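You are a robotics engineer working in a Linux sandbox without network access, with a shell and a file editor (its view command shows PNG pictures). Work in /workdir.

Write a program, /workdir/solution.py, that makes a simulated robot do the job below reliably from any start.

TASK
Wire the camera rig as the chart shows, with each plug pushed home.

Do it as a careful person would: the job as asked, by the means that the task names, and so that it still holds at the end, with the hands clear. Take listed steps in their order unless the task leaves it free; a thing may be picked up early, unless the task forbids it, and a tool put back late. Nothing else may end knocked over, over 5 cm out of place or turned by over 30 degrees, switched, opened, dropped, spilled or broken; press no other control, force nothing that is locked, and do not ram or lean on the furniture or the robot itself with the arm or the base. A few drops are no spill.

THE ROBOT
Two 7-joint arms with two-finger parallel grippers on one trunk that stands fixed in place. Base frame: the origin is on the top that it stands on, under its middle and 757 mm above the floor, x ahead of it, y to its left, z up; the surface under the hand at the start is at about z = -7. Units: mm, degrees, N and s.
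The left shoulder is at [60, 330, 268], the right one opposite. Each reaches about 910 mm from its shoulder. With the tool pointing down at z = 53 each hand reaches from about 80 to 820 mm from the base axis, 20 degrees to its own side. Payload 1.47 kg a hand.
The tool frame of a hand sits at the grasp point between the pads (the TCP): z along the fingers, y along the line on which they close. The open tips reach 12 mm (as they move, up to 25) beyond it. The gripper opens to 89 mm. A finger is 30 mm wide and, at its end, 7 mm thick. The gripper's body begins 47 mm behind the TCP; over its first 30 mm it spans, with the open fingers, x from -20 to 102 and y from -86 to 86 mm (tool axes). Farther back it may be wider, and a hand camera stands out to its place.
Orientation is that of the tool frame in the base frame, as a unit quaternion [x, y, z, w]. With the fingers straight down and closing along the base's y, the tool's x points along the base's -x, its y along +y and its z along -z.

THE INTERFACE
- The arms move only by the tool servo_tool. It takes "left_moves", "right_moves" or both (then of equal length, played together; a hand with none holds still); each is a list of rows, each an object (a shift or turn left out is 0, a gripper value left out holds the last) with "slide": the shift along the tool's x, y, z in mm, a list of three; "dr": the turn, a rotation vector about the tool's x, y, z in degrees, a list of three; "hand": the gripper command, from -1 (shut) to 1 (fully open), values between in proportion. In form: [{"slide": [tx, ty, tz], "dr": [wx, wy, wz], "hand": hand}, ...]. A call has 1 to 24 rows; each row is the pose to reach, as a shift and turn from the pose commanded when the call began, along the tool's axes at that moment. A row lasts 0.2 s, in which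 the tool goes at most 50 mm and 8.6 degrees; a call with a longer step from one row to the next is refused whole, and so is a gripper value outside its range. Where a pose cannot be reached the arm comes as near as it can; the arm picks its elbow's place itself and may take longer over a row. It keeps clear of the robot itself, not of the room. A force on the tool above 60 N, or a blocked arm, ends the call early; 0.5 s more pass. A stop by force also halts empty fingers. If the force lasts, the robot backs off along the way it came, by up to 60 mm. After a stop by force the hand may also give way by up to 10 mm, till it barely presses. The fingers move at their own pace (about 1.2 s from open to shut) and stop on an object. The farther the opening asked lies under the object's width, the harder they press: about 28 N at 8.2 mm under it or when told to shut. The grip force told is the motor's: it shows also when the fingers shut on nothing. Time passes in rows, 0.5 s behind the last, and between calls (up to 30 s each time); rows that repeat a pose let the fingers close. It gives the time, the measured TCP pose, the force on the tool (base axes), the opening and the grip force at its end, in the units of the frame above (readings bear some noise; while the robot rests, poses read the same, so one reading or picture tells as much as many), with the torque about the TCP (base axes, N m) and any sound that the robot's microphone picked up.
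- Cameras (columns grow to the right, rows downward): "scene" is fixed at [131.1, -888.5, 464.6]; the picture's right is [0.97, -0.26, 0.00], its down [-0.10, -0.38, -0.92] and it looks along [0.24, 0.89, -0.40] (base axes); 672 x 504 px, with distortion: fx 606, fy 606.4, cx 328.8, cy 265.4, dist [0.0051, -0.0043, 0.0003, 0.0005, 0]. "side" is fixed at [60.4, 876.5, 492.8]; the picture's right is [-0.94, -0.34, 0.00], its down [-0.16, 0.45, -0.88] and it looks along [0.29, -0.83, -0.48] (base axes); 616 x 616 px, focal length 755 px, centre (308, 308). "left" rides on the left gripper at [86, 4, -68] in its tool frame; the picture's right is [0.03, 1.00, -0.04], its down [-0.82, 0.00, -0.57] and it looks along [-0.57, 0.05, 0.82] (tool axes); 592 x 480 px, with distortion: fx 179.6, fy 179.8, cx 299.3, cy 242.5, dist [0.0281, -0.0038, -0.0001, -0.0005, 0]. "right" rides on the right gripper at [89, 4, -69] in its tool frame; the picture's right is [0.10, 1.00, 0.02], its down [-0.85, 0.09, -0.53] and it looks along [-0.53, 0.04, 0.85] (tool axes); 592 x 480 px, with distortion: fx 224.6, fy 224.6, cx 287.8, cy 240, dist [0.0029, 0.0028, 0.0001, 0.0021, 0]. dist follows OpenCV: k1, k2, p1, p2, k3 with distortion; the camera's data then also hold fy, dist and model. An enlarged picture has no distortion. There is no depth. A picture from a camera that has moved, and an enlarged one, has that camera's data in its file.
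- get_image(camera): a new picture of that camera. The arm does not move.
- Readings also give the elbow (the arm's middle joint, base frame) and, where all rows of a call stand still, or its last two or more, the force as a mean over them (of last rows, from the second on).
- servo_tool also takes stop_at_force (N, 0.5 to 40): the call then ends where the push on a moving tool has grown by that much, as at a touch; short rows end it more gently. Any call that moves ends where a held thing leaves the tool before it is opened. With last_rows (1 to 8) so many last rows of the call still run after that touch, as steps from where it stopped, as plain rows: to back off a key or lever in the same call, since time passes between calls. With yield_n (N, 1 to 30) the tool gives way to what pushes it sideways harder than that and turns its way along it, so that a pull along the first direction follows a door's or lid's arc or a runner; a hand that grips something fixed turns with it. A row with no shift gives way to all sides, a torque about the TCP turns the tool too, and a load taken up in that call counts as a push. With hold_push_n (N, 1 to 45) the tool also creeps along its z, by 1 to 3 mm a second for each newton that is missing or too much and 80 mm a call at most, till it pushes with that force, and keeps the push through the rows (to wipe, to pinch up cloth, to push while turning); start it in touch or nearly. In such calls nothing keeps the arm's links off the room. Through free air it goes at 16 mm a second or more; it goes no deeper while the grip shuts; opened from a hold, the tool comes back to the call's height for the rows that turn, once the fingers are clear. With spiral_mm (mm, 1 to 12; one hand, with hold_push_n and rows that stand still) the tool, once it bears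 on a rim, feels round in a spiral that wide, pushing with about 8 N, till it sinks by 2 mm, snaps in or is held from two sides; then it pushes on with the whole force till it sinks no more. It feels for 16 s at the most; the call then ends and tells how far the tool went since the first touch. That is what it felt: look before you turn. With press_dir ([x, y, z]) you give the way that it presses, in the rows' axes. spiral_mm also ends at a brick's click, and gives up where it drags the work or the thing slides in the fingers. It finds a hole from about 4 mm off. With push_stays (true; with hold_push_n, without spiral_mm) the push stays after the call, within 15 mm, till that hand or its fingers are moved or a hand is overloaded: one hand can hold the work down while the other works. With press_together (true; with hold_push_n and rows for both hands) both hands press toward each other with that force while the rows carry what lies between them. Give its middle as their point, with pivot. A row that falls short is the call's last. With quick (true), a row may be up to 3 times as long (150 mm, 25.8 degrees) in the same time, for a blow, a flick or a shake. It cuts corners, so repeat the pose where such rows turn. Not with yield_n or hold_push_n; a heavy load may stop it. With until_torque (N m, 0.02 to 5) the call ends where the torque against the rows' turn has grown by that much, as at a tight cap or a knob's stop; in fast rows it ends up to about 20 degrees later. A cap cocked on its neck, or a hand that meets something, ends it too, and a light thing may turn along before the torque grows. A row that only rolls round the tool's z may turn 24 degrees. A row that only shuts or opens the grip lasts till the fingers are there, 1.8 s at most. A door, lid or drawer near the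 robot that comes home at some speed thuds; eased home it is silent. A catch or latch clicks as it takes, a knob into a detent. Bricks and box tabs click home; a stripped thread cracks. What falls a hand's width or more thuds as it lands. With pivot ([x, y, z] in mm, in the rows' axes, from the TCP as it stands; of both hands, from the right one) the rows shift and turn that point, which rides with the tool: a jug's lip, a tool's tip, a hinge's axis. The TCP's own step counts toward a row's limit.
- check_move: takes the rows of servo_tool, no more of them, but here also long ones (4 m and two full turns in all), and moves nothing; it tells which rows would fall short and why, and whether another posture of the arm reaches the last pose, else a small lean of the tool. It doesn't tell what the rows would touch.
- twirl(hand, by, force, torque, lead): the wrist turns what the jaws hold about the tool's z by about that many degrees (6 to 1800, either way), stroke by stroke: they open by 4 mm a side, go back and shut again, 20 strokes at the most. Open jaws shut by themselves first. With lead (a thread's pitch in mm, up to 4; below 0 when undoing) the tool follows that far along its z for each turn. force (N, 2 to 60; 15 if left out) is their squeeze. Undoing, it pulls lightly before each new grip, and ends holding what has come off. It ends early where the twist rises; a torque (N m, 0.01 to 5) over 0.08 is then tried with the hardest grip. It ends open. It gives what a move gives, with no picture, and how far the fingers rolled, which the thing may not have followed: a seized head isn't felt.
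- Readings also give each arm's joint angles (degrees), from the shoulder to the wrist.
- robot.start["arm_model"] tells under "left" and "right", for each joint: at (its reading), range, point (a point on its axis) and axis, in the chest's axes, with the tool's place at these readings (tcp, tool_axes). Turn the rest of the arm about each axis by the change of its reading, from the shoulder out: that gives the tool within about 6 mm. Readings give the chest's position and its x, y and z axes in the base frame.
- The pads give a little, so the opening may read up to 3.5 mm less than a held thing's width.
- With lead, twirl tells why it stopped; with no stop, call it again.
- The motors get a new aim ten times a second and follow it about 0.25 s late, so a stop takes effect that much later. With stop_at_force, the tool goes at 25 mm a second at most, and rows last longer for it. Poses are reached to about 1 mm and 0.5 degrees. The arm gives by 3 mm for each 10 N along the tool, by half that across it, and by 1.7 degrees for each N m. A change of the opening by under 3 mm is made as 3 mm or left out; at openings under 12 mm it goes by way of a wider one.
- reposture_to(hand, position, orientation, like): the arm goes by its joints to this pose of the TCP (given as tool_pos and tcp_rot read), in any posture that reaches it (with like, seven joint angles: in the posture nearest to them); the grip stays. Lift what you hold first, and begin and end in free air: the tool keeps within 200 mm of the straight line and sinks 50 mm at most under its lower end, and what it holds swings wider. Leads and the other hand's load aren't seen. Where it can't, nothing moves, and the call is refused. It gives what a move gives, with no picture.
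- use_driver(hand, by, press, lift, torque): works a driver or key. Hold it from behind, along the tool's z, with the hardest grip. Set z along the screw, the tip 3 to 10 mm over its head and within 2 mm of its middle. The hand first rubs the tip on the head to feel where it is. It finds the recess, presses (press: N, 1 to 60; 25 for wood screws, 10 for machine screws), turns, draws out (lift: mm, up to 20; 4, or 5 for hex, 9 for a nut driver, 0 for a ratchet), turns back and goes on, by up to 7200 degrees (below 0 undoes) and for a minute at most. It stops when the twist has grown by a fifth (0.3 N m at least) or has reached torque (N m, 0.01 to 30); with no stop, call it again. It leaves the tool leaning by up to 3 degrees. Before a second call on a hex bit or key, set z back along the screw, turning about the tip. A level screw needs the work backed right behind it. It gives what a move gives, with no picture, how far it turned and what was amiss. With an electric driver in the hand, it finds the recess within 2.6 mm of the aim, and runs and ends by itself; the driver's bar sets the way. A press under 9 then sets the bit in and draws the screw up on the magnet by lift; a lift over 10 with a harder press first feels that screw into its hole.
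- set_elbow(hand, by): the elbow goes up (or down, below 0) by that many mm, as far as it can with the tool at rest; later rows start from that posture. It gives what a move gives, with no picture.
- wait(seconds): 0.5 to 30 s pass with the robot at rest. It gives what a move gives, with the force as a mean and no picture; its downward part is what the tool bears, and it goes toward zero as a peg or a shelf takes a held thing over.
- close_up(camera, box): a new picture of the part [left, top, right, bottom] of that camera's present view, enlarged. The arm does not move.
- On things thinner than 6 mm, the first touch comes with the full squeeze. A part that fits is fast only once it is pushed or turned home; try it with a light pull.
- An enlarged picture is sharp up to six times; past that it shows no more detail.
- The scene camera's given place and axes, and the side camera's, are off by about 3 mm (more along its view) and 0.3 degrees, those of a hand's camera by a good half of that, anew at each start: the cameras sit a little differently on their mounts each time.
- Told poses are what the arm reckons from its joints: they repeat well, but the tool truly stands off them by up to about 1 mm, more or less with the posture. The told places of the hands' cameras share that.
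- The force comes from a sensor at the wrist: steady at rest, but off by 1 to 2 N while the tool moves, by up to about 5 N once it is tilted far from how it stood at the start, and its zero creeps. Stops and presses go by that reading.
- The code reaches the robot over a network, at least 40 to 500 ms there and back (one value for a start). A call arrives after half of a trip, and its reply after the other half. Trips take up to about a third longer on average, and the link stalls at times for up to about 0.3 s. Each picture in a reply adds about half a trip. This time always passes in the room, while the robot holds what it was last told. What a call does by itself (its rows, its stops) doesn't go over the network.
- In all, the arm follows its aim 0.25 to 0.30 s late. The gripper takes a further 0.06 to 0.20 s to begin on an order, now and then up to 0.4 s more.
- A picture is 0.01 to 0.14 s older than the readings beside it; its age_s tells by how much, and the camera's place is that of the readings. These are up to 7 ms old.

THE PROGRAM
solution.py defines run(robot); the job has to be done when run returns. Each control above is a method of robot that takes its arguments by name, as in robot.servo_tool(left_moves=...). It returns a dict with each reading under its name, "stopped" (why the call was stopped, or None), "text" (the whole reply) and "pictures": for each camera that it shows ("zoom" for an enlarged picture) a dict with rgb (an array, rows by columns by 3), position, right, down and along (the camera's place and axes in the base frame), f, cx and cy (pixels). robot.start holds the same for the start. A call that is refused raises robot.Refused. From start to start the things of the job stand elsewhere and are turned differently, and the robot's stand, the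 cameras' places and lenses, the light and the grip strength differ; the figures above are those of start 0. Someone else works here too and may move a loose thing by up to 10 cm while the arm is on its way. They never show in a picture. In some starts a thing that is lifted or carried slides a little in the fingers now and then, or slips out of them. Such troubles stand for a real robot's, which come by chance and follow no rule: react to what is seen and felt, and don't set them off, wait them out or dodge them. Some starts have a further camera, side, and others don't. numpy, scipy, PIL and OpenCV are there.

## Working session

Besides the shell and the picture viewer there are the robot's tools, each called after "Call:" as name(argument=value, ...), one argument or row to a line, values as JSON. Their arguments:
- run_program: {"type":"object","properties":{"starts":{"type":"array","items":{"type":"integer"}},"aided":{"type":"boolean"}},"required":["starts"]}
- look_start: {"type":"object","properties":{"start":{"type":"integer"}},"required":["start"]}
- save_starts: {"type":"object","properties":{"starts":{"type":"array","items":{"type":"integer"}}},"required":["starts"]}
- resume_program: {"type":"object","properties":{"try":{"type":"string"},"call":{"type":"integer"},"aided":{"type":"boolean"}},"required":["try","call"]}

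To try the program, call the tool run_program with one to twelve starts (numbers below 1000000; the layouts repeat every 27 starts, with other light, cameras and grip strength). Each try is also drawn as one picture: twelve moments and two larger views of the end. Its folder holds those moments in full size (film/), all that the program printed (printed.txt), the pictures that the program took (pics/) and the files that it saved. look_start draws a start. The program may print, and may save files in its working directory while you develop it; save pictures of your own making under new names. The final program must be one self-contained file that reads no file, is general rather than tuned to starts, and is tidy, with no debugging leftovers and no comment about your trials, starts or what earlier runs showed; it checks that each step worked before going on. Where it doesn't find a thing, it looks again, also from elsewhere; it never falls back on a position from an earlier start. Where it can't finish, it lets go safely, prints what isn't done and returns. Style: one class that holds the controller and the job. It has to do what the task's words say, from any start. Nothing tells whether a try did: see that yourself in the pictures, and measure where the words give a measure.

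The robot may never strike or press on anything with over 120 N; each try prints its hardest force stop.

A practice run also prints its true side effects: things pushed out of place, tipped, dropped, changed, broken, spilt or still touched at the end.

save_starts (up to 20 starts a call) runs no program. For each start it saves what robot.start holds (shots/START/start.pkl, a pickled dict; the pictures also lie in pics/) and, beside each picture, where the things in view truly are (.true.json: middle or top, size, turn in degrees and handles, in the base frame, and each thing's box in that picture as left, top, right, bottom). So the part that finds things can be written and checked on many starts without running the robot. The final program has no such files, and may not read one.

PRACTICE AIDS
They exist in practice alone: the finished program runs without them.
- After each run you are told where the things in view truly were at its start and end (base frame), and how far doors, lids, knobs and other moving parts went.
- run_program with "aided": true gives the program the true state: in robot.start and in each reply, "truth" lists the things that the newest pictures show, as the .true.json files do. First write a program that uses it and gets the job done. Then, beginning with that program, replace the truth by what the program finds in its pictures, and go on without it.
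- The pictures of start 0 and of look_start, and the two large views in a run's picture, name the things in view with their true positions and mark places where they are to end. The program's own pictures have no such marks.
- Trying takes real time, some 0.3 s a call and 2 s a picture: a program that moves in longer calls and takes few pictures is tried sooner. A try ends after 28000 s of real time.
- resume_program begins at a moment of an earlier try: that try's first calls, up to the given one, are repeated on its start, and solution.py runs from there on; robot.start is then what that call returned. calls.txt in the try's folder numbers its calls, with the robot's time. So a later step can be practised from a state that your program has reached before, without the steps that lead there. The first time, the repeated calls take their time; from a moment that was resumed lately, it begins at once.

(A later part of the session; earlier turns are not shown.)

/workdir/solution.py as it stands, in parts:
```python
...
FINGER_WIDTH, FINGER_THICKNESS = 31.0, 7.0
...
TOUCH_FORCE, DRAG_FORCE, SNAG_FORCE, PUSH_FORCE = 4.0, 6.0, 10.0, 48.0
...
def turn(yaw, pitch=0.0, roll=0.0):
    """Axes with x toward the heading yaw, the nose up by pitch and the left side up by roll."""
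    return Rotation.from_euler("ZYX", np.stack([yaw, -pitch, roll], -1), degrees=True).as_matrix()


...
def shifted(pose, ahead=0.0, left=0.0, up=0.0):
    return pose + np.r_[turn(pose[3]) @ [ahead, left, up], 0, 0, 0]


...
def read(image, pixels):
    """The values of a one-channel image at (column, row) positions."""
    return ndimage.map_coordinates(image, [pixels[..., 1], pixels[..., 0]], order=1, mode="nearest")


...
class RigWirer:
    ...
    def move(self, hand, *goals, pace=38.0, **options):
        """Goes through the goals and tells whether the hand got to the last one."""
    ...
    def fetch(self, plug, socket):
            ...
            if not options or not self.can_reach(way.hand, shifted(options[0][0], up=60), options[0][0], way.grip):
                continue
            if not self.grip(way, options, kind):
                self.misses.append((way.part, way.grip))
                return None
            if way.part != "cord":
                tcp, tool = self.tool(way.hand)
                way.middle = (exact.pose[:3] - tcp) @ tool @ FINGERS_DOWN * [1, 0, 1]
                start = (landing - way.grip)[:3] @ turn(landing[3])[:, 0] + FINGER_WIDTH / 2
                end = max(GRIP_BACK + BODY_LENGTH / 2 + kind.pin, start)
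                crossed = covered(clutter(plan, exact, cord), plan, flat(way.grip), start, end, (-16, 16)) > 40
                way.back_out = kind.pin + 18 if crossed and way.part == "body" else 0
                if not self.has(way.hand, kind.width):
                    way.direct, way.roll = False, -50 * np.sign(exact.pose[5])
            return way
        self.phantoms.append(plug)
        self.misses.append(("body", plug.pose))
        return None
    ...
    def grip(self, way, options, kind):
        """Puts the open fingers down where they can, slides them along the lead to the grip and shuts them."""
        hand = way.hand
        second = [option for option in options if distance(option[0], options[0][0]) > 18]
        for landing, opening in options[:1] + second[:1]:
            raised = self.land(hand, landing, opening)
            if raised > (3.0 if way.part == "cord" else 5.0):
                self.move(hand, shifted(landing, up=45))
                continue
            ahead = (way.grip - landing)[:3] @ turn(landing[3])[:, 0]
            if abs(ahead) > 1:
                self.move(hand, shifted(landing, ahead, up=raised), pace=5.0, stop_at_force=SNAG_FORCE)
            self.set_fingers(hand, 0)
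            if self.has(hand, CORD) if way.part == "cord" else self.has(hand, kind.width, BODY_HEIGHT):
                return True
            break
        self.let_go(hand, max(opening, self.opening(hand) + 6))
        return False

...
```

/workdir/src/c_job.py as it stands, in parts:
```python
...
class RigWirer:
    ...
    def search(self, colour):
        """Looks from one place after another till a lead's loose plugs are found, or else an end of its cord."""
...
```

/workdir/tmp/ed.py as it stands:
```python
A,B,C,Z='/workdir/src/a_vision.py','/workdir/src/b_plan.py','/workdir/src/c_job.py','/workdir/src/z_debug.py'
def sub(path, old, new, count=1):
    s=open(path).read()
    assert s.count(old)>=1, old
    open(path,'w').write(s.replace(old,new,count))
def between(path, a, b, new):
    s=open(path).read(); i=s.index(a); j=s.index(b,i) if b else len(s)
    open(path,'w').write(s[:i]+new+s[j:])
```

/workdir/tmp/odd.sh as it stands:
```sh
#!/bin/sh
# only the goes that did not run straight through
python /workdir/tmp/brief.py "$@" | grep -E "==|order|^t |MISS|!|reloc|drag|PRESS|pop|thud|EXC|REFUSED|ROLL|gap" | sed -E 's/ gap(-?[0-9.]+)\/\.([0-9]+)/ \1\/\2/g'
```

```bash
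cd /workdir && sed -n 278,405p src/c_job.py
```

```text
        home, kind = self.home_pose(socket), PLUGS[socket.colour]
        hand, seat = self.hand_for(socket)
        self.bring(hand, at_height(seat, self.origin[2] + HOVER_HEIGHT))
        view = self.picture(hand, home[:3] + lattice([-60, 20], [-30, 30], [0]) @ turn(self.yaw).T)
        fit = fit_plug([view], kind, self.scale, home, lattice(np.arange(-kind.pin, 4), span(2, 1), *[[0]] * 4),
                       np.array([10, 2, 0.3, 2, 1, 2]))
        return -fit.change[0] if fit.seen > 0.2 else None

    # Choosing how to take a plug.

    def open_sockets(self, colour):
        """A lead's sockets that have no plug yet, from right to left."""
        return sorted((socket for socket in self.sockets if socket.colour == colour and not socket.filled),
                      key=lambda socket: self.in_rig(socket.place)[1])

    def filled_sockets(self, colour):
        return [socket for socket in self.sockets if socket.colour == colour and socket.filled]

    def slack(self, colour, place, behind):
        """The length that a lead has to spare with a point that far behind its loose plug at the place."""
        return CORD_LENGTH - behind - sum(distance(place, socket.place) for socket in self.filled_sockets(colour))

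    def home_pose(self, socket):
        return shifted(make_pose(socket.place, self.yaw), -BODY_LENGTH / 2 * self.scale)

    def seat_pose(self, socket, like):
        """The hand's pose with a well held plug home in the socket, wound like the given pose."""
        return wound(shifted(self.home_pose(socket), -GRIP_BACK, up=GRIP_HEIGHT - BODY_HEIGHT / 2), like[3])

    def hand_for(self, socket):
        """The hand on a socket's side of the rig, and its pose for the plug in that socket."""
        return "left" if socket.place[1] > 0 else "right", self.seat_pose(socket, self.home_pose(socket))

    def on_mat(self, pose, opening):
        """The pose at the height at which the hand all but touches the mat."""
        return shifted(pose, up=self.origin[2] + GRIP_HEIGHT - TIP_REACH - hand_outline(pose, opening)[:, 2].min())

    def body_grip(self, lying):
        """The hand's pose for the body of a plug, tilted as that is."""
        pitch = np.clip(lying[4], -25, 15)
        pose = make_pose(lying[:3] + turn(lying[3], pitch) @ [-GRIP_BACK, 0, GRIP_HEIGHT - BODY_HEIGHT / 2 - 2],
                         lying[3], pitch)
        return at_height(pose, max(pose[2], self.on_mat(pose, 0)[2]))

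    def corner_grip(self, lying):
        """The pose of a hand that leans ahead, to get at a plug near the robot with its fingers' corners."""
        return self.on_mat(make_pose(lying[:3], lying[3], -20), 0)

    def cord_grip(self, cord):
        return make_pose([*cord[:2], self.origin[2] + TIP_REACH], cord[2])

    def clears_rig(self, pose, opening):
        """Whether the hand can come straight down to a pose, past the rig and the seated plugs."""
        depth, across, height = self.in_rig(hand_outline(pose, opening)).T
        hit = (depth > -5) & (height < 88) | (depth > 15) & (np.abs(across) > 250) & (height < 118)
        for socket in self.sockets:
            if socket.filled:
                reach = np.where(depth > -BODY_LENGTH - 4, PLUGS[socket.colour].width / 2 + 2, 5)
                hit |= (depth > -45) & (np.abs(across - self.in_rig(socket.place)[1]) < reach) & (height < 42)
        return not hit.any()

    def ways_to_take(self, plug, socket):
        """Ways to take a plug, best first: by its body, by a corner, or by its cord to get it into the clear."""
        strangers, under = clutter(plug.plan, plug, plug.cord), buried(plug)
        hemmed_in = len(under) or covered(strangers, plug.plan, flat(plug.pose), -30, 20, (-20, 20)) > 30
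        misses = sum(part != "cord" and distance(place, plug.pose) < 45 for part, place in self.misses)
        trouble = 11 * is_overlaid(plug) + misses * (12 if hemmed_in else 6)
        grips = [(trouble, self.body_grip(plug.pose), "body", 0), (trouble + 4, self.corner_grip(plug.pose), "corner", 0)]
        for k in range(4, min(len(plug.cord), 36), 2):
            point, behind = plug.cord[k], BODY_LENGTH / 2 + BOOT_LENGTH + k * CORD_STEP
            cost = 4.5 + 0.8 * self.goes + behind / 60 + covered(strangers, plug.plan, point, -18, 18, (-17, 17)) / 40
            cost += 5 * ramp(self.slack(plug.colour, point, behind), 70, 10)
            cost += 4 * sum(part == "cord" and distance(place, point) < 15 for part, place in self.misses)
            cost -= 2.5 * (misses > 0 and behind > max(under, default=np.inf) + 20)
            grips.append((cost, self.cord_grip(point), "cord", behind))
        ways = []
        for cost, grip, part, behind in grips if plug.score else grips[2:]:
            passed = under[under < behind]
            back_out = passed.max() + BODY_LENGTH + PLUGS[plug.colour].pin if len(passed) else 0
            for hand, pose in holds(grip) if self.clears_rig(grip, PLUGS[plug.colour].width + 4) else []:
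                onward = strain(hand, self.seat_pose(socket, pose))
                direct = part == "body" and onward <= 1
                effort = strain(hand, pose) + abs(pose[3]) / 900 + stretch(hand, pose) / 1000
                ways.append(Record(hand=hand, grip=pose, part=part, direct=direct, roll=0.0, back_out=back_out,
                                   behind=behind, drag=behind > 70 or not plug.score,
                                   cost=cost + effort + (onward if direct else 2.5)))
        return sorted(ways, key=lambda way: way.cost)

    def places_for(self, way, plug, socket):
        """Places (x, y, heading) to which a plug might be carried or dragged, and what each one costs."""
        if way.drag:
            lengths, bends = lattice(np.arange(30, 220, 15), span(45, 15)).T
            bearings = np.radians(heading(way.grip - plug.pose) + bends)
            places = flat(plug.pose) + np.c_[np.cos(bearings), np.sin(bearings), 0 * bends] * lengths[:, None]
            extra = lengths - max(way.back_out, 60 if plug.score else 130)
            costs = np.maximum(-3 * extra, 0.4 * extra) + np.abs(bends)
        else:
            spots = self.from_rig(lattice(np.arange(-255, -70, 20), np.arange(-460, 461, 20), [0]))
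            places = np.concatenate([np.c_[spots[:, :2], np.full(len(spots), self.yaw + off)] for off in (0, -30, 30)])
            costs = 0.4 * np.abs(np.linalg.norm(places[:, :2] - plug.pose[:2], axis=1) - 80)
            costs += np.abs(places[:, 2] - self.yaw) + 0.5 * np.linalg.norm(places[:, :2] - socket.place[:2], axis=1)
        costs += covered(clutter(plug.plan, plug, plug.cord), plug.plan, places, -40, 30, (-30, 30), 2.0)
        return places, costs + 3 * np.maximum(0, self.in_rig(places)[:, 0] + 75) + 500 * ~self.is_mat(places)

    def free_place(self, way, plug, socket):
        """A pose in which the hand leaves the plug in the clear, for a grip that reaches the socket."""
        places, costs = self.places_for(way, plug, socket)
        offset = (way.grip - plug.pose)[:3] @ turn(plug.pose[3])
        best = Record(cost=np.inf, pose=way.grip)
        for k in np.argsort(costs)[:600]:
            if costs[k] >= best.cost:
                break
            lying = make_pose([*places[k, :2], plug.pose[2]], places[k, 2])
            pose = make_pose(lying[:3] + turn(lying[3]) @ offset, way.grip[3] + wrap(lying[3] - plug.pose[3]),
                             way.grip[4] * (way.part == "corner"), way.roll)
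            pose = self.on_mat(pose, WIDE_OPENING)
            onward = any(strain(hand, grip) < 0.5 and strain(hand, self.seat_pose(socket, grip)) <= 1
                         for hand, grip in holds(self.body_grip(lying)))
            cost = costs[k] + (0 if onward else 150 if way.drag else 600)
            within_reach = self.slack(plug.colour, pose, way.behind) > 0 and strain(way.hand, pose) < 0.8
            if cost < best.cost and within_reach and self.clears_rig(pose, WIDE_OPENING):
                best = Record(cost=cost, pose=pose)
        return best.pose

    # Handling a plug.

    def fetch(self, plug, socket):
        """Grips a plug or its cord in the best way that works, and gives that way; None if it missed."""
```

```bash
cd /workdir && cat > tmp/lint.py <<'EOF'
import ast, builtins, dis, sys, re, types
src=open(sys.argv[1]).read()
src=src.split('# ===== development layer')[0]
code=compile(src,'s','exec'); ns={}; exec(code,ns)
used=set(); attrs=set()
def walk(c):
    ins=list(dis.get_instructions(c))
    for i in ins:
        if i.opname in('LOAD_GLOBAL','LOAD_NAME'):
            used.add(i.argval)
            if i.argval not in ns and not hasattr(builtins,i.argval): print('UNDEFINED',i.argval,'in',c.co_name)
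        if i.opname in('LOAD_ATTR','LOAD_METHOD'): attrs.add(i.argval)
    loaded=set()
    for i in ins:
        if i.opname.startswith(('LOAD_FAST','LOAD_DEREF','LOAD_CLOSURE','STORE_FAST_LOAD_FAST')):
            loaded|=set(i.argval) if isinstance(i.argval,tuple) else {i.argval}
    for v in c.co_varnames:
        if v not in loaded and v not in c.co_cellvars and v not in('_','self') and not v.startswith('.'): print('unused local',v,'in',c.co_name)
    for k in c.co_consts:
        if isinstance(k,types.CodeType): walk(k)
walk(code)
for n in ns:
    if not n.startswith('__') and n not in used and n!='run': print('unused global',n)
for n in vars(ns['RigWirer']):
    if not n.startswith('__') and n not in attrs: print('unused method',n)
sets=set(re.findall(r'self\.(\w+)(?=[^=\n]*[^=!<>]=[^=])',src.split('def __init__')[1].split('def ')[0]))
for n in set(re.findall(r'self\.(\w+)',src)):
    if n not in sets and not hasattr(ns['RigWirer'],n): print('UNKNOWN self.',n)
for k,l in enumerate(src.split('\n'),1):
    if len(l)>120: print('long line',k,len(l))
EOF
cat > build.sh <<'EOF'
#!/bin/sh
cd /workdir
if [ "$1" = final ]; then cat src/a_*.py src/b_*.py src/c_*.py > solution.py; else cat src/a_*.py src/b_*.py src/c_*.py src/z_debug.py > solution.py; fi
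python tmp/lint.py solution.py; wc -l solution.py
EOF
python - <<'EOF'
exec(open('/workdir/tmp/ed.py').read())
sub(C,"                start = (landing - way.grip)[:3] @ turn(landing[3])[:, 0] + FINGER_WIDTH / 2\n","                start = FINGER_WIDTH / 2 - way.slide\n")
sub(C,"""            ahead = (way.grip - landing)[:3] @ turn(landing[3])[:, 0]
            if abs(ahead) > 1:
                self.move(hand, shifted(landing, ahead, up=raised), pace=5.0, stop_at_force=SNAG_FORCE)""",
"""            way.slide = (way.grip - landing)[:3] @ turn(landing[3])[:, 0]
            if abs(way.slide) > 1:
                self.move(hand, shifted(landing, way.slide, up=raised), pace=5.0, stop_at_force=SNAG_FORCE)""")
EOF
./build.sh
```

```text
long line 334 121
long line 581 121
long line 591 121
long line 722 121
long line 723 121
long line 931 121
long line 1080 122
1515 solution.py
```

Call:
run_program(
  starts=[9,11,15,16,17,18],
  aided=true,
)

```text
start 9: the program ran to its end; ended at 1023 s after 512 calls; force stops 0; side effects: none; picture: runs/012_start9/film.png
truly, at the start (base frame, mm): red lead middle [305.0, 376.0, 3.0]; red plug middle [427.0, 344.0, 5.0], turned -124.0 degrees; red plug middle [413.0, 287.0, 5.0], turned -123.0 degrees; blue lead middle [270.0, 411.0, 1.0]; blue plug middle [348.0, 513.0, 4.0], turned -58.0 degrees; blue plug middle [395.0, 439.0, 4.0], turned -58.0 degrees; black lead middle [314.0, 154.0, 1.0]; black plug middle [432.0, 204.0, 5.0], turned -87.0 degrees; black plug middle [437.0, 116.0, 5.0], turned -87.0 degrees; green lead middle [212.0, -21.0, 1.0]; green plug middle [328.0, -30.0, 4.0], turned -85.0 degrees; green plug middle [340.0, 4.0, 4.0], turned -87.0 degrees; white lead middle [306.0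, 144.0, 2.0]; white plug middle [392.0, 36.0, 4.0], turned -130.0 degrees; white plug middle [443.0, 174.0, 4.0], turned -101.0 degrees; yellow lead middle [256.0, -302.0, 1.0]
truly, at the end (base frame, mm): red lead middle [372.0, 334.0, 13.0]; red plug middle [478.0, 480.0, 31.0], turned -90.0 degrees; red plug middle [476.0, 194.0, 31.0], turned -90.0 degrees; blue lead middle [367.0, 286.0, 15.0]; blue plug middle [467.0, 385.0, 31.0], turned -90.0 degrees; blue plug middle [466.0, 153.0, 31.0], turned -92.0 degrees; black lead middle [363.0, 184.0, 13.0]; black plug middle [466.0, 290.0, 31.0], turned -89.0 degrees; black plug middle [466.0, 111.0, 30.0], turned -90.0 degrees; green lead middle [350.0, -22.0, 12.0]; green plug middle [466.0, -110.0, 31.0], turned -91.0 degrees; green plug middle [467.0, 69.0, 31.0], turned -89.0 degrees; white lead middle [357.0, -89.0, 15.0]; white plug middle [463.0, -205.0, 30.0], turned -91.0 degrees; white plug middle [465.0, 28.0, 32.0], turned -90.0 degrees; yellow lead middle [368.0, -156.0, 14.0]
All twelve plugs are home.

start 11: the program ran to its end; ended at 810 s after 444 calls; force stops 0; side effects: none; picture: runs/012_start11/film.png
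truly, at the start (base frame, mm): red lead middle [315.0, 355.0, 1.0]; red plug middle [440.0, 349.0, 4.0], turned -114.0 degrees; red plug middle [442.0, 301.0, 4.0], turned -96.0 degrees; blue lead middle [364.0, 450.0, 0.0]; blue plug middle [447.0, 541.0, 4.0], turned -58.0 degrees; blue plug middle [504.0, 446.0, 4.0], turned -82.0 degrees; black lead middle [314.0, 203.0, 0.0]; black plug middle [422.0, 247.0, 4.0], turned -100.0 degrees; black plug middle [446.0, 145.0, 4.0], turned -98.0 degrees; green lead middle [201.0, -89.0, 1.0]; green plug middle [319.0, -122.0, 4.0], turned -78.0 degrees; green plug middle [321.0, -68.0, 4.0], turned -116.0 degrees; white lead middle [327.0, 18.0, 0.0]; white plug middle [443.0, -36.0, 4.0], turned -85.0 degrees; white plug middle [440.0, 90.0, 4.0], turned -42.0 degrees; yellow lead middle [210.0, -191.0, 0.0]
truly, at the end (base frame, mm): red lead middle [438.0, 330.0, 16.0]; red plug middle [564.0, 463.0, 31.0], turned -98.0 degrees; red plug middle [524.0, 181.0, 31.0], turned -98.0 degrees; blue lead middle [424.0, 286.0, 17.0]; blue plug middle [540.0, 370.0, 31.0], turned -98.0 degrees; blue plug middle [508.0, 141.0, 31.0], turned -100.0 degrees; black lead middle [400.0, 203.0, 11.0]; black plug middle [526.0, 276.0, 30.0], turned -97.0 degrees; black plug middle [502.0, 99.0, 30.0], turned -99.0 degrees; green lead middle [371.0, -18.0, 11.0]; green plug middle [473.0, -120.0, 31.0], turned -98.0 degrees; green plug middle [498.0, 57.0, 30.0], turned -97.0 degrees; white lead middle [371.0, -70.0, 14.0]; white plug middle [457.0, -212.0, 30.0], turned -103.0 degrees; white plug middle [490.0, 15.0, 31.0], turned -97.0 degrees; yellow lead middle [368.0, -155.0, 15.0]
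All twelve plugs are home.

start 15: the program ran to its end; ended at 873 s after 422 calls; force stops 0; side effects: none; picture: runs/012_start15/film.png
truly, at the start (base frame, mm): red lead middle [203.0, 122.0, 1.0]; red plug middle [295.0, 180.0, 4.0], turned -96.0 degrees; red plug middle [362.0, 102.0, 4.0], turned -85.0 degrees; blue lead middle [273.0, 391.0, 1.0]; blue plug middle [414.0, 400.0, 4.0], turned -129.0 degrees; blue plug middle [338.0, 268.0, 4.0], turned -129.0 degrees; black lead middle [296.0, 23.0, 1.0]; black plug middle [421.0, 43.0, 4.0], turned -85.0 degrees; black plug middle [379.0, -88.0, 4.0], turned -126.0 degrees; green lead middle [193.0, -196.0, 1.0]; green plug middle [302.0, -176.0, 4.0], turned -72.0 degrees; green plug middle [300.0, -105.0, 5.0], turned -52.0 degrees; white lead middle [293.0, -98.0, 1.0]; white plug middle [420.0, -118.0, 4.0], turned -79.0 degrees; white plug middle [403.0, -32.0, 4.0], turned -79.0 degrees; yellow lead middle [292.0, -285.0, 1.0]
truly, at the end (base frame, mm): red lead middle [349.0, 244.0, 13.0]; red plug middle [444.0, 390.0, 31.0], turned -85.0 degrees; red plug middle [466.0, 108.0, 31.0], turned -86.0 degrees; blue lead middle [343.0, 170.0, 14.0]; blue plug middle [441.0, 295.0, 31.0], turned -86.0 degrees; blue plug middle [459.0, 65.0, 31.0], turned -86.0 degrees; black lead middle [342.0, 117.0, 13.0]; black plug middle [447.0, 200.0, 31.0], turned -84.0 degrees; black plug middle [462.0, 22.0, 31.0], turned -86.0 degrees; green lead middle [358.0, -118.0, 13.0]; green plug middle [481.0, -198.0, 31.0], turned -86.0 degrees; green plug middle [467.0, -21.0, 31.0], turned -84.0 degrees; white lead middle [368.0, -185.0, 14.0]; white plug middle [486.0, -292.0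, 31.0], turned -88.0 degrees; white plug middle [468.0, -63.0, 30.0], turned -86.0 degrees; yellow lead middle [389.0, -248.0, 13.0]
All twelve plugs are home.

start 16: the program ran to its end; ended at 1849 s after 1039 calls; force stops 3, the hardest at 106 N; side effects: none; picture: runs/012_start16/film.png
truly, at the start (base frame, mm): red lead middle [261.0, 224.0, 1.0]; red plug middle [391.0, 267.0, 4.0], turned -90.0 degrees; red plug middle [391.0, 180.0, 4.0], turned -90.0 degrees; blue lead middle [220.0, 477.0, 1.0]; blue plug middle [332.0, 535.0, 4.0], turned -77.0 degrees; blue plug middle [346.0, 460.0, 4.0], turned -82.0 degrees; black lead middle [299.0, 158.0, 2.0]; black plug middle [425.0, 209.0, 4.0], turned -97.0 degrees; black plug middle [384.0, 153.0, 4.0], turned -42.0 degrees; green lead middle [290.0, -166.0, 1.0]; green plug middle [443.0, -148.0, 4.0], turned -72.0 degrees; green plug middle [353.0, -78.0, 4.0], turned -65.0 degrees; white lead middle [312.0, 27.0, 1.0]; white plug middle [414.0, -49.0, 4.0], turned -98.0 degrees; white plug middle [443.0, 54.0, 4.0], turned -113.0 degrees; yellow lead middle [333.0, -311.0, 1.0]
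truly, at the end (base frame, mm): red lead middle [357.0, 319.0, 21.0]; red plug middle [426.0, 496.0, 30.0], turned -84.0 degrees; red plug middle [456.0, 210.0, 30.0], turned -84.0 degrees; blue lead middle [336.0, 286.0, 26.0]; blue plug middle [426.0, 401.0, 30.0], turned -84.0 degrees; blue plug middle [451.0, 169.0, 30.0], turned -84.0 degrees; black lead middle [335.0, 200.0, 11.0]; black plug middle [437.0, 306.0, 30.0], turned -83.0 degrees; black plug middle [456.0, 128.0, 30.0], turned -84.0 degrees; green lead middle [356.0, -12.0, 12.0]; green plug middle [480.0, -91.0, 30.0], turned -84.0 degrees; green plug middle [461.0, 87.0, 30.0], turned -83.0 degrees; white lead middle [370.0, -83.0, 13.0]; white plug middle [488.0, -186.0, 30.0], turned -84.0 degrees; white plug middle [464.0, 47.0, 30.0], turned -84.0 degrees; yellow lead middle [388.0, -145.0, 16.0]
All twelve plugs are home.

start 17: the program ran to its end; ended at 649 s after 382 calls; force stops 0; side effects: none; picture: runs/012_start17/film.png
truly, at the start (base frame, mm): red lead middle [256.0, 215.0, -6.0]; red plug middle [391.0, 237.0, -2.0], turned -111.0 degrees; red plug middle [377.0, 151.0, -2.0], turned -102.0 degrees; blue lead middle [275.0, 330.0, -6.0]; blue plug middle [379.0, 381.0, -2.0], turned -47.0 degrees; blue plug middle [402.0, 308.0, -2.0], turned -91.0 degrees; black lead middle [320.0, -39.0, -5.0]; black plug middle [395.0, 78.0, -2.0], turned -53.0 degrees; black plug middle [450.0, -34.0, -2.0], turned -46.0 degrees; green lead middle [329.0, -164.0, -6.0]; green plug middle [417.0, -270.0, -2.0], turned -140.0 degrees; green plug middle [418.0, -218.0, -2.0], turned -155.0 degrees; white lead middle [302.0, -49.0, -5.0]; white plug middle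 [422.0, -136.0, -2.0], turned -125.0 degrees; white plug middle [410.0, -34.0, -2.0], turned -106.0 degrees; yellow lead middle [257.0, -429.0, -6.0]
truly, at the end (base frame, mm): red lead middle [387.0, 231.0, 7.0]; red plug middle [500.0, 371.0, 24.0], turned -93.0 degrees; red plug middle [485.0, 88.0, 24.0], turned -93.0 degrees; blue lead middle [370.0, 168.0, 8.0]; blue plug middle [485.0, 275.0, 24.0], turned -89.0 degrees; blue plug middle [473.0, 46.0, 24.0], turned -94.0 degrees; black lead middle [361.0, 104.0, 6.0]; black plug middle [480.0, 181.0, 24.0], turned -92.0 degrees; black plug middle [471.0, 3.0, 24.0], turned -93.0 degrees; green lead middle [352.0, -145.0, 5.0]; green plug middle [460.0, -218.0, 24.0], turned -92.0 degrees; green plug middle [470.0, -40.0, 24.0], turned -91.0 degrees; white lead middle [353.0, -183.0, 8.0]; white plug middle [454.0, -312.0, 24.0], turned -94.0 degrees; white plug middle [465.0, -82.0, 24.0], turned -91.0 degrees; yellow lead middle [358.0, -260.0, 10.0]
All twelve plugs are home.

start 18: the program ran to its end; ended at 628 s after 397 calls; force stops 0; side effects: none; picture: runs/012_start18/film.png
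truly, at the start (base frame, mm): red lead middle [189.0, 121.0, 1.0]; red plug middle [321.0, 183.0, 5.0], turned -72.0 degrees; red plug middle [311.0, 100.0, 5.0], turned -62.0 degrees; blue lead middle [224.0, 379.0, 1.0]; blue plug middle [343.0, 423.0, 5.0], turned -115.0 degrees; blue plug middle [306.0, 235.0, 5.0], turned -151.0 degrees; black lead middle [256.0, 110.0, 2.0]; black plug middle [402.0, 136.0, 5.0], turned -97.0 degrees; black plug middle [339.0, 26.0, 5.0], turned -122.0 degrees; green lead middle [211.0, -216.0, 2.0]; green plug middle [351.0, -171.0, 5.0], turned -49.0 degrees; green plug middle [240.0, -88.0, 5.0], turned -54.0 degrees; white lead middle [308.0, -192.0, 1.0]; white plug middle [436.0, -204.0, 5.0], turned -76.0 degrees; white plug middle [414.0, -119.0, 5.0], turned -76.0 degrees; yellow lead middle [222.0, -353.0, 1.0]
truly, at the end (base frame, mm): red lead middle [316.0, 196.0, 13.0]; red plug middle [404.0, 350.0, 31.0], turned -82.0 degrees; red plug middle [441.0, 68.0, 31.0], turned -83.0 degrees; blue lead middle [313.0, 125.0, 14.0]; blue plug middle [406.0, 254.0, 32.0], turned -82.0 degrees; blue plug middle [436.0, 25.0, 30.0], turned -83.0 degrees; black lead middle [316.0, 52.0, 13.0]; black plug middle [419.0, 159.0, 31.0], turned -81.0 degrees; black plug middle [441.0, -17.0, 31.0], turned -85.0 degrees; green lead middle [346.0, -171.0, 13.0]; green plug middle [472.0, -236.0, 31.0], turned -83.0 degrees; green plug middle [449.0, -60.0, 31.0], turned -81.0 degrees; white lead middle [361.0, -228.0, 15.0]; white plug middle [482.0, -331.0, 32.0], turned -83.0 degrees; white plug middle [453.0, -101.0, 31.0], turned -82.0 degrees; yellow lead middle [380.0, -297.0, 15.0]
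All twelve plugs are home.
```

```bash
cd /workdir && tmp/odd.sh runs/012*
```

```text
== runs/012_start11
< choose_order [green, white, black, red, blue, yellow]
111 whi(451,96,82) 1.08>USB 2 L-cord-out-reloc
200 red(432,302,-5) 1.34>STOP c.62 L H(-1,-0,-8).44T(-1,1,0) P(1,0,0) !push H(-2,-0,2).48T(-4,6,14) P(1,2,0) !push H(-3,-0,6).54T(-6,8,23) !push !insert
396 yel(308,-262,-75) 1.30>LOAD CEL c.85 R H(1,1,-0).84 snap -0.2/72 1.4/78 -0.7/59 1.1/65 0.4/67 -0.1/53 0.8/56 0.3/62 0.1/51 2.0/77 0.1/80 -0.1/42
t 810 ])} real 1098 cpu 18
== runs/012_start15
< choose_order [red, black, blue, yellow, green, white]
167 blu(418,359,42) 1.27>CAMERA A L1@0 L-cord-reloc
283 gre(356,-232,1) 1.24>NETWORK L1@0 R-cord-out-reloc
329 whi(420,-114,14) 1.25>CAMERA B c.75 MISS
341 whi(420,-114,14) 1.25>CAMERA B R-cord-out-drag
376 whi(310,-37,74) 1.32>USB 2 c.89 L88@0 L H(-1,0,-1).83T(-1,-1,3) P(3,1,1) snap 0.0/72 0.8/77 -0.2/51 0.6/73 1.3/70 0.4/67 0.8/65 -0.6/69 -0.4/59 2.8/61 0.6/81 -0.1/42
t 873 ])} real 1054 cpu 18
== runs/012_start16
< choose_order [black, green, white, red, blue, yellow]
177 whi(453,51,25) 1.31>USB 2 L1@0 L-cord-reloc
318 blu(354,452,52) 0.86>USB 1 L4@0 L-cord-out-drag
333 blu(360,284,-17) 1.04>USB 1 L-cord-out-drag
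347 blu(360,284,-17) 1.04>USB 1 L3@0 L-cord-out-drag
361 blu(360,284,-18) 1.05>USB 1 c.78 L119@-25 !grip MISS
380 blu(365,299,-5) 1.04>USB 1 L4@-0 L-cord-out-drag
394 blu(364,298,-6) 1.06>USB 1 L-cord-out-drag
408 blu(364,298,-8) 1.03>USB 1 L-cord-out-drag
453 yel(428,-265,-36) 1.30>LOAD CEL c.83 R H(0,0,1).77 P(5,1,1) snap 0.1/74 0.6/74 0.4/51 0.2/65 0.3/65 -0.2/60 0.3/63 -0.0/57 0.5/77 0.0/81 0.1/43
504 blu(366,298,-10) 1.03>USB 1 L8@0 L-cord-out-reloc !carry
523 blu(361,297,-33) 1.13>USB 1 c.76 L54@0 Lb-out-reloc
551 blu(383,225,-36) 1.30>USB 1 c.61(z0,p-7,r2)T(z1,p-4) L149@0 L-out !carry !insert
573 blu(408,188,-8) 1.14>USB 1 L135@-55 !grip MISS
590 blu(409,188,-10) 1.14>USB 1 L115@45 !grip MISS
606 blu(398,223,10) 0.99>USB 1 c.80(z2,p-19,r-2)T(z5,p-16) L187@-55 !grip MISS
642 blu(453,202,15) 0.00>USB 1 L77@0 Lb-cord-out-drag 0.3/72 0.6/74 0.2/50 0.2/62 0.3/66 -0.2/61 -0.0/63 0.2/58 0.6/78 0.3/81 0.1/42
684 blu(374,206,-11) 1.32>USB 1 c.78(z4,p-22,r2)T(z6,p-21) L86@0 !grip MISS
720 blu(416,222,14) 0.99>USB 1 L145@40 !grip MISS
737 blu(417,235,18) 0.96>USB 1 L116@-0 !grip MISS
762 blu(418,230,18) 0.85>USB 1 L108@-55 !grip MISS
784 blu(418,230,17) 0.83>USB 1 L153@-55 !grip MISS
806 blu(419,232,18) 0.89>USB 1 L75@-55 !check L112@45 !grip MISS
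827 blu(419,228,18) 0.99>USB 1 L217@45 !grip MISS -0.0/76 0.9/75 0.2/51 0.2/65 0.3/66 -0.1/61 0.4/62 0.4/57 1.0/76 0.3/81 0.4/44
872 blu(419,232,21) 0.88>USB 1 L107@0 L-cord-out-reloc !carry
892 blu(403,198,-23) 1.31>USB 1 c.71(z3,p-18,r4)T(z5,p-16) L178@-45 !grip MISS
912 blu(427,192,-23) 0.86>USB 1 L20@-0 !grip MISS
934 blu(425,191,-22) 0.88>USB 1 L91@0 L-cord-out-reloc !carry !carry
956 blu(405,199,-34) 1.28>USB 1 L83@-55 !grip MISS
970 blu(428,161,-23) 1.22>USB 1 L4@0 Lb-cord-reloc
989 blu(382,162,-73) 1.34>USB 1 c.74(z6,p-19,r11)T(z6,p-18) R H(-1,0,-3).92T(-0,-2,2) P(3,-1,2) snap -0.1/75 0.5/74 0.1/51 0.2/64 0.1/66 0.2/57 0.2/57 0.1/65 0.7/58 0.8/77 0.3/81 0.1/43
t 1849 ])} real 2118 cpu 38
== runs/012_start17
< choose_order [black, green, blue, white, red, yellow]
88 gre(419,-218,-64) 1.31>LAN R-cord-reloc
269 red(387,242,1) 1.17>STOP BUT L29@-5 L-cord-out-drag
339 yel(391,-448,-68) 1.24>LOAD CEL c.89 R H(-1,1,-1).94 P(4,0,0) snap 1.6/55 0.7/65 1.9/52 1.1/74 0.9/67 0.2/66 0.5/78 -0.5/76 -0.5/60 0.9/63 -0.1/76 -0.6/44
t 649 1])} real 898 cpu 16
== runs/012_start18
< choose_order [green, black, yellow, white, red, blue]
189 whi(438,-204,14) 1.35>CAMERA B L2@0 R-cord-reloc
285 blu(308,234,-60) 1.23>USB 1 c.87 L27@0 R H(-4,-0,7).95T(-3,-3,13) P(3,0,1) !FORCE snap
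339 blu(347,347,68) 0.98>CAMERA A L-cord-out-drag
353 blu(338,271,69) 1.34>CAMERA A c.87 L H(-1,1,-3).92T(-3,-1,0) P(7,1,0) snap 0.4/60 0.0/77 0.4/50 1.4/74 1.7/73 1.3/59 1.8/66 -0.3/67 -1.0/59 1.5/75 -0.1/81 0.2/44
t 628 1])} real 930 cpu 16
== runs/012_start9
< choose_order [black, green, yellow, white, red, blue]
209 whi(393,35,-39) 1.16>CAMERA B L-cord-out-reloc
226 whi(391,141,49) 1.22>USB 2 c.77(z3,p-13,r-8)T(z5,p-11) L99@0 L H(1,0,8).68T(4,-2,12) P(2,1,0) !FORCE !push H(-9,0,1).82T(-10,2,4) !insert
373 red(405,293,-42) 1.28>STOP c.64 L20@0 Lb-out H(13,1,-21).61 !insert !carry !carry
465 blu(356,513,78) 1.19>CAMERA A c.88 L H(0,1,-3).91T(-0,1,-0) P(3,0,1) snap 0.3/67 0.6/72 -0.2/52 -0.6/70 -0.5/73 -0.4/62 -0.1/62 -1.1/67 -0.7/55 1.3/57 0.1/76 0.1/44
t 1022 ])} real 1344 cpu 19
```

```bash
cd /workdir && grep -n -i -E "stop|force" runs/012_start16/calls.txt | grep -v -i "stop_at_force" | head -10; head -3 runs/012_start16/calls.txt; python - <<'EOF'
import re,collections
c=collections.Counter()
for l in open('/workdir/runs/012_start16/log.txt'):
    m=re.search(r'J \[.*?\](.*)',l)
    if m and m[1].strip():
        c[re.sub(r'-?[\d.]+','#',m[1].strip())[:150]]+=1
for k,v in c.most_common(): print(v,k)
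EOF
```

```text
1 1.7 s servo_tool
2 4.1 s servo_tool
3 4.3 s get_image
49 stopped in row # (left hand): the force on the tool changed by as much as was asked; the commanded pose now li
12 heard: snap
6 stopped in row # (left hand): the force on the tool changed by as much as was asked; the commanded pose now l
5 the right tool went since the first touch: [#, #, #] stopped in row # (right hand): it sank and bears again, or is held from two sides; the commanded 
4 stopped in row # (right hand): the force on the tool changed by as much as was asked; the commanded pose now
3 the left tool went since the first touch: [#, #, #] stopped in row # (left hand): it sank and bears again, or is held from two sides; the commanded po
3 stopped in row # (left hand): the force on the tool passed its limit at # N (the readings are from after the
1 the left tool went since the first touch: [#, #, #]
1 stopped in row # (right hand): the force on the tool changed by as much as was asked; the commanded pose now l
```

```bash
cd /workdir && cat tmp/lg.sh; python tmp/show.py a 4 480 420 012.16:318p,333p,347p,380p,504p,523p,573p,684p
```

```text
#!/bin/bash
# lg.sh run from to
d=$(printf "/workdir/runs/%03d_start%s" ${1%.*} ${1#*.})
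awk -F'[][ ]' -v a=$2 -v b=$3 '$2>=a && $2<=b' $d/log.txt | sed -E "s/(left|right) joints allow a turn[^]]*\]//; s/stops so far[^N]*N//; s/$([ -z "$4" ] && echo 'J \[[^]]*\]' || echo ZZZ)//; s/'stop_at_force': //; s/ +/ /g; s/\((left|right) hand\): //; s/the force on the tool changed by as much as was asked.*/FORCE/; s/the (left|right) tool went since the first touch/went/; s/, / /g" | cut -c1-210
```

View /workdir/tmp/a.png

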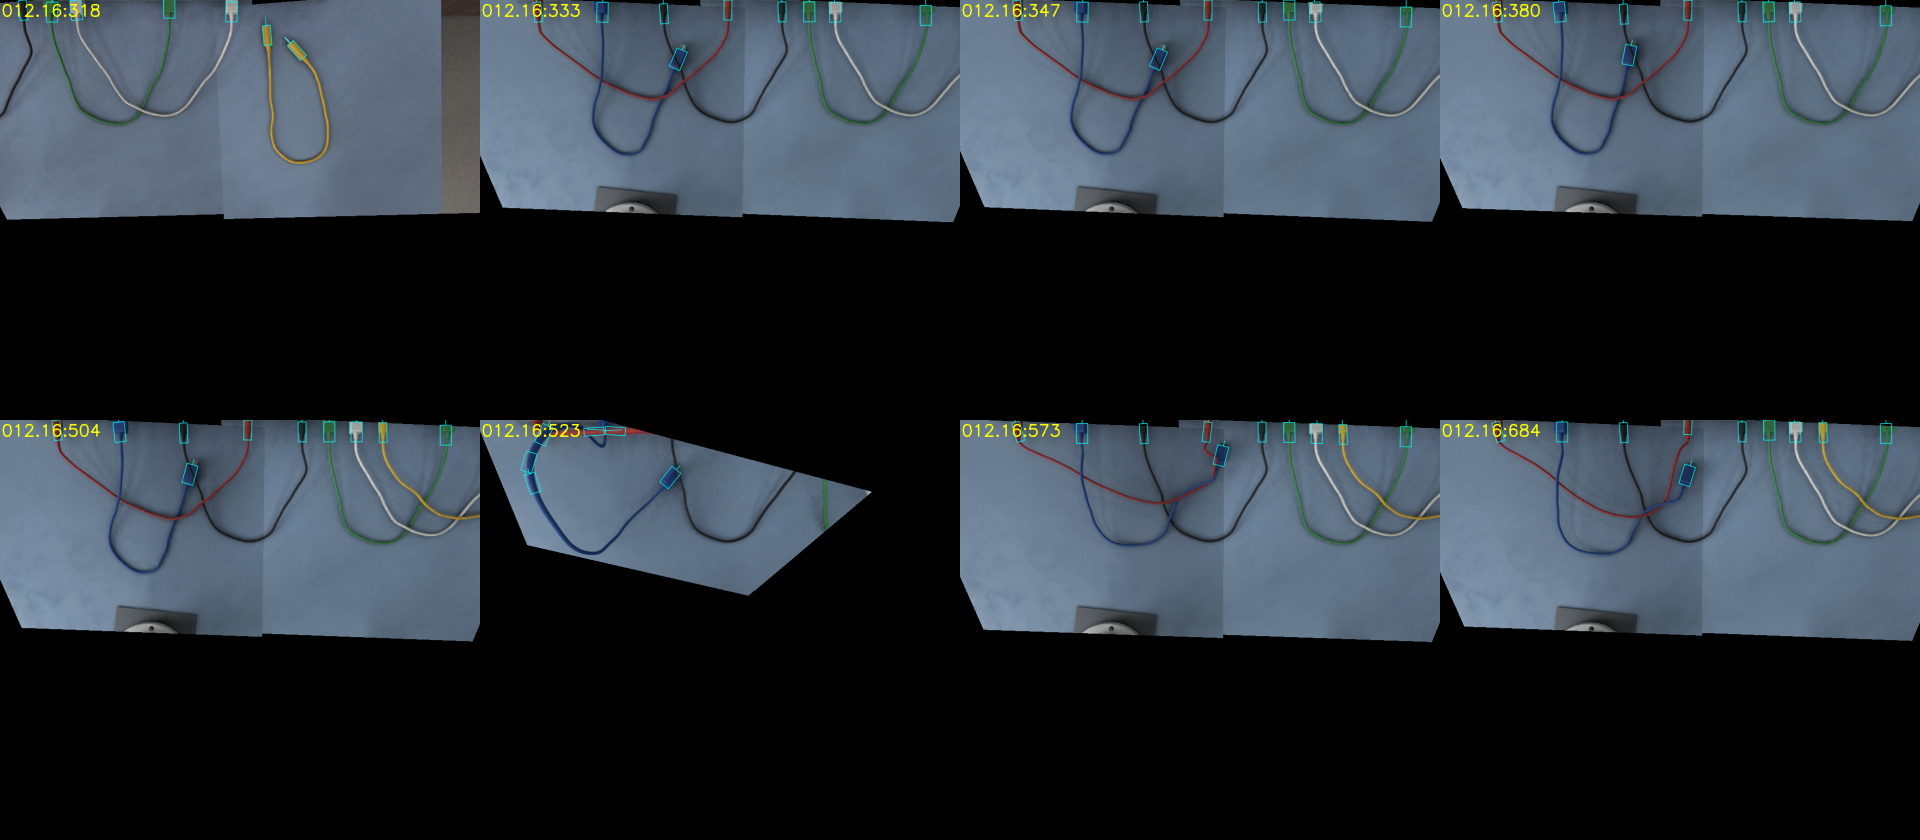

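```bash
cd /workdir && grep -n "passed its limit" runs/012_start*/log.txt | cut -c1-60; for n in $(grep "passed its limit" runs/012_start16/log.txt | sed -E 's/\[([0-9]+) .*/\1/'); do tmp/lg.sh 12.16 $((n-3)) $((n+1)); echo; done
```

```text
runs/012_start16/log.txt:613:[520 926]    . l 3  [319.5, 317
runs/012_start16/log.txt:614:[521 928]    . l 9  [335.6, 310
runs/012_start16/log.txt:764:[656 1194]    . l 22  [340.2, 2
[517 919] . l 5 {10.0} [298.1 310.0 25.2] F [4.1 -2.5 0.4] w 3.1 28.0 
[518 921] . l 1 [299.2 310.9 25.8] F [3.0 0.8 0.0] w 38.4 0.1 
[519 923] . l 5 {20.0} [298.1 311.5 44.9] F [4.0 0.7 -1.3] w 38.4 0.1 
[520 926] . l 3 [319.5 317.3 132.7] F [16.4 1.2 -7.7] w 36.7 0.1 stopped in row 3 the force on the tool passed its limit at 67 N (the readings are from after the 
[521 928] . l 9 [335.6 310.9 157.6] F [14.6 13.5 -19.4] w 32.6 0.0 stopped in row 4 the force on the tool passed its limit at 106 N (the readings are from after the

[518 921] . l 1 [299.2 310.9 25.8] F [3.0 0.8 0.0] w 38.4 0.1 
[519 923] . l 5 {20.0} [298.1 311.5 44.9] F [4.0 0.7 -1.3] w 38.4 0.1 
[520 926] . l 3 [319.5 317.3 132.7] F [16.4 1.2 -7.7] w 36.7 0.1 stopped in row 3 the force on the tool passed its limit at 67 N (the readings are from after the 
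[521 928] . l 9 [335.6 310.9 157.6] F [14.6 13.5 -19.4] w 32.6 0.0 stopped in row 4 the force on the tool passed its limit at 106 N (the readings are from after the

[653 1189] . l 1 [338.0 218.3 26.7] F [0.6 -0.3 -0.3] w 19.7 0.9 
[654 1191] . l 5 {20.0} [338.3 218.3 47.2] F [0.8 -0.5 -0.3] w 19.7 0.0 
[655 1193] . l 3 [339.7 222.5 135.1] F [26.3 4.4 -35.9] w 23.5 11.7 
[655 1193] > wire [yellow]
[656 1194] . l 22 [340.2 224.5 143.9] F [0.1 -0.3 -0.6] w 30.3 0.8 stopped in row 3 the force on the tool passed its limit at 61 N (the readings are from after the 
[657 1197] . r 11 [491.3 -279.9 148.4] F [0.2 -0.3 -0.2] w 22.8 0.1 
```

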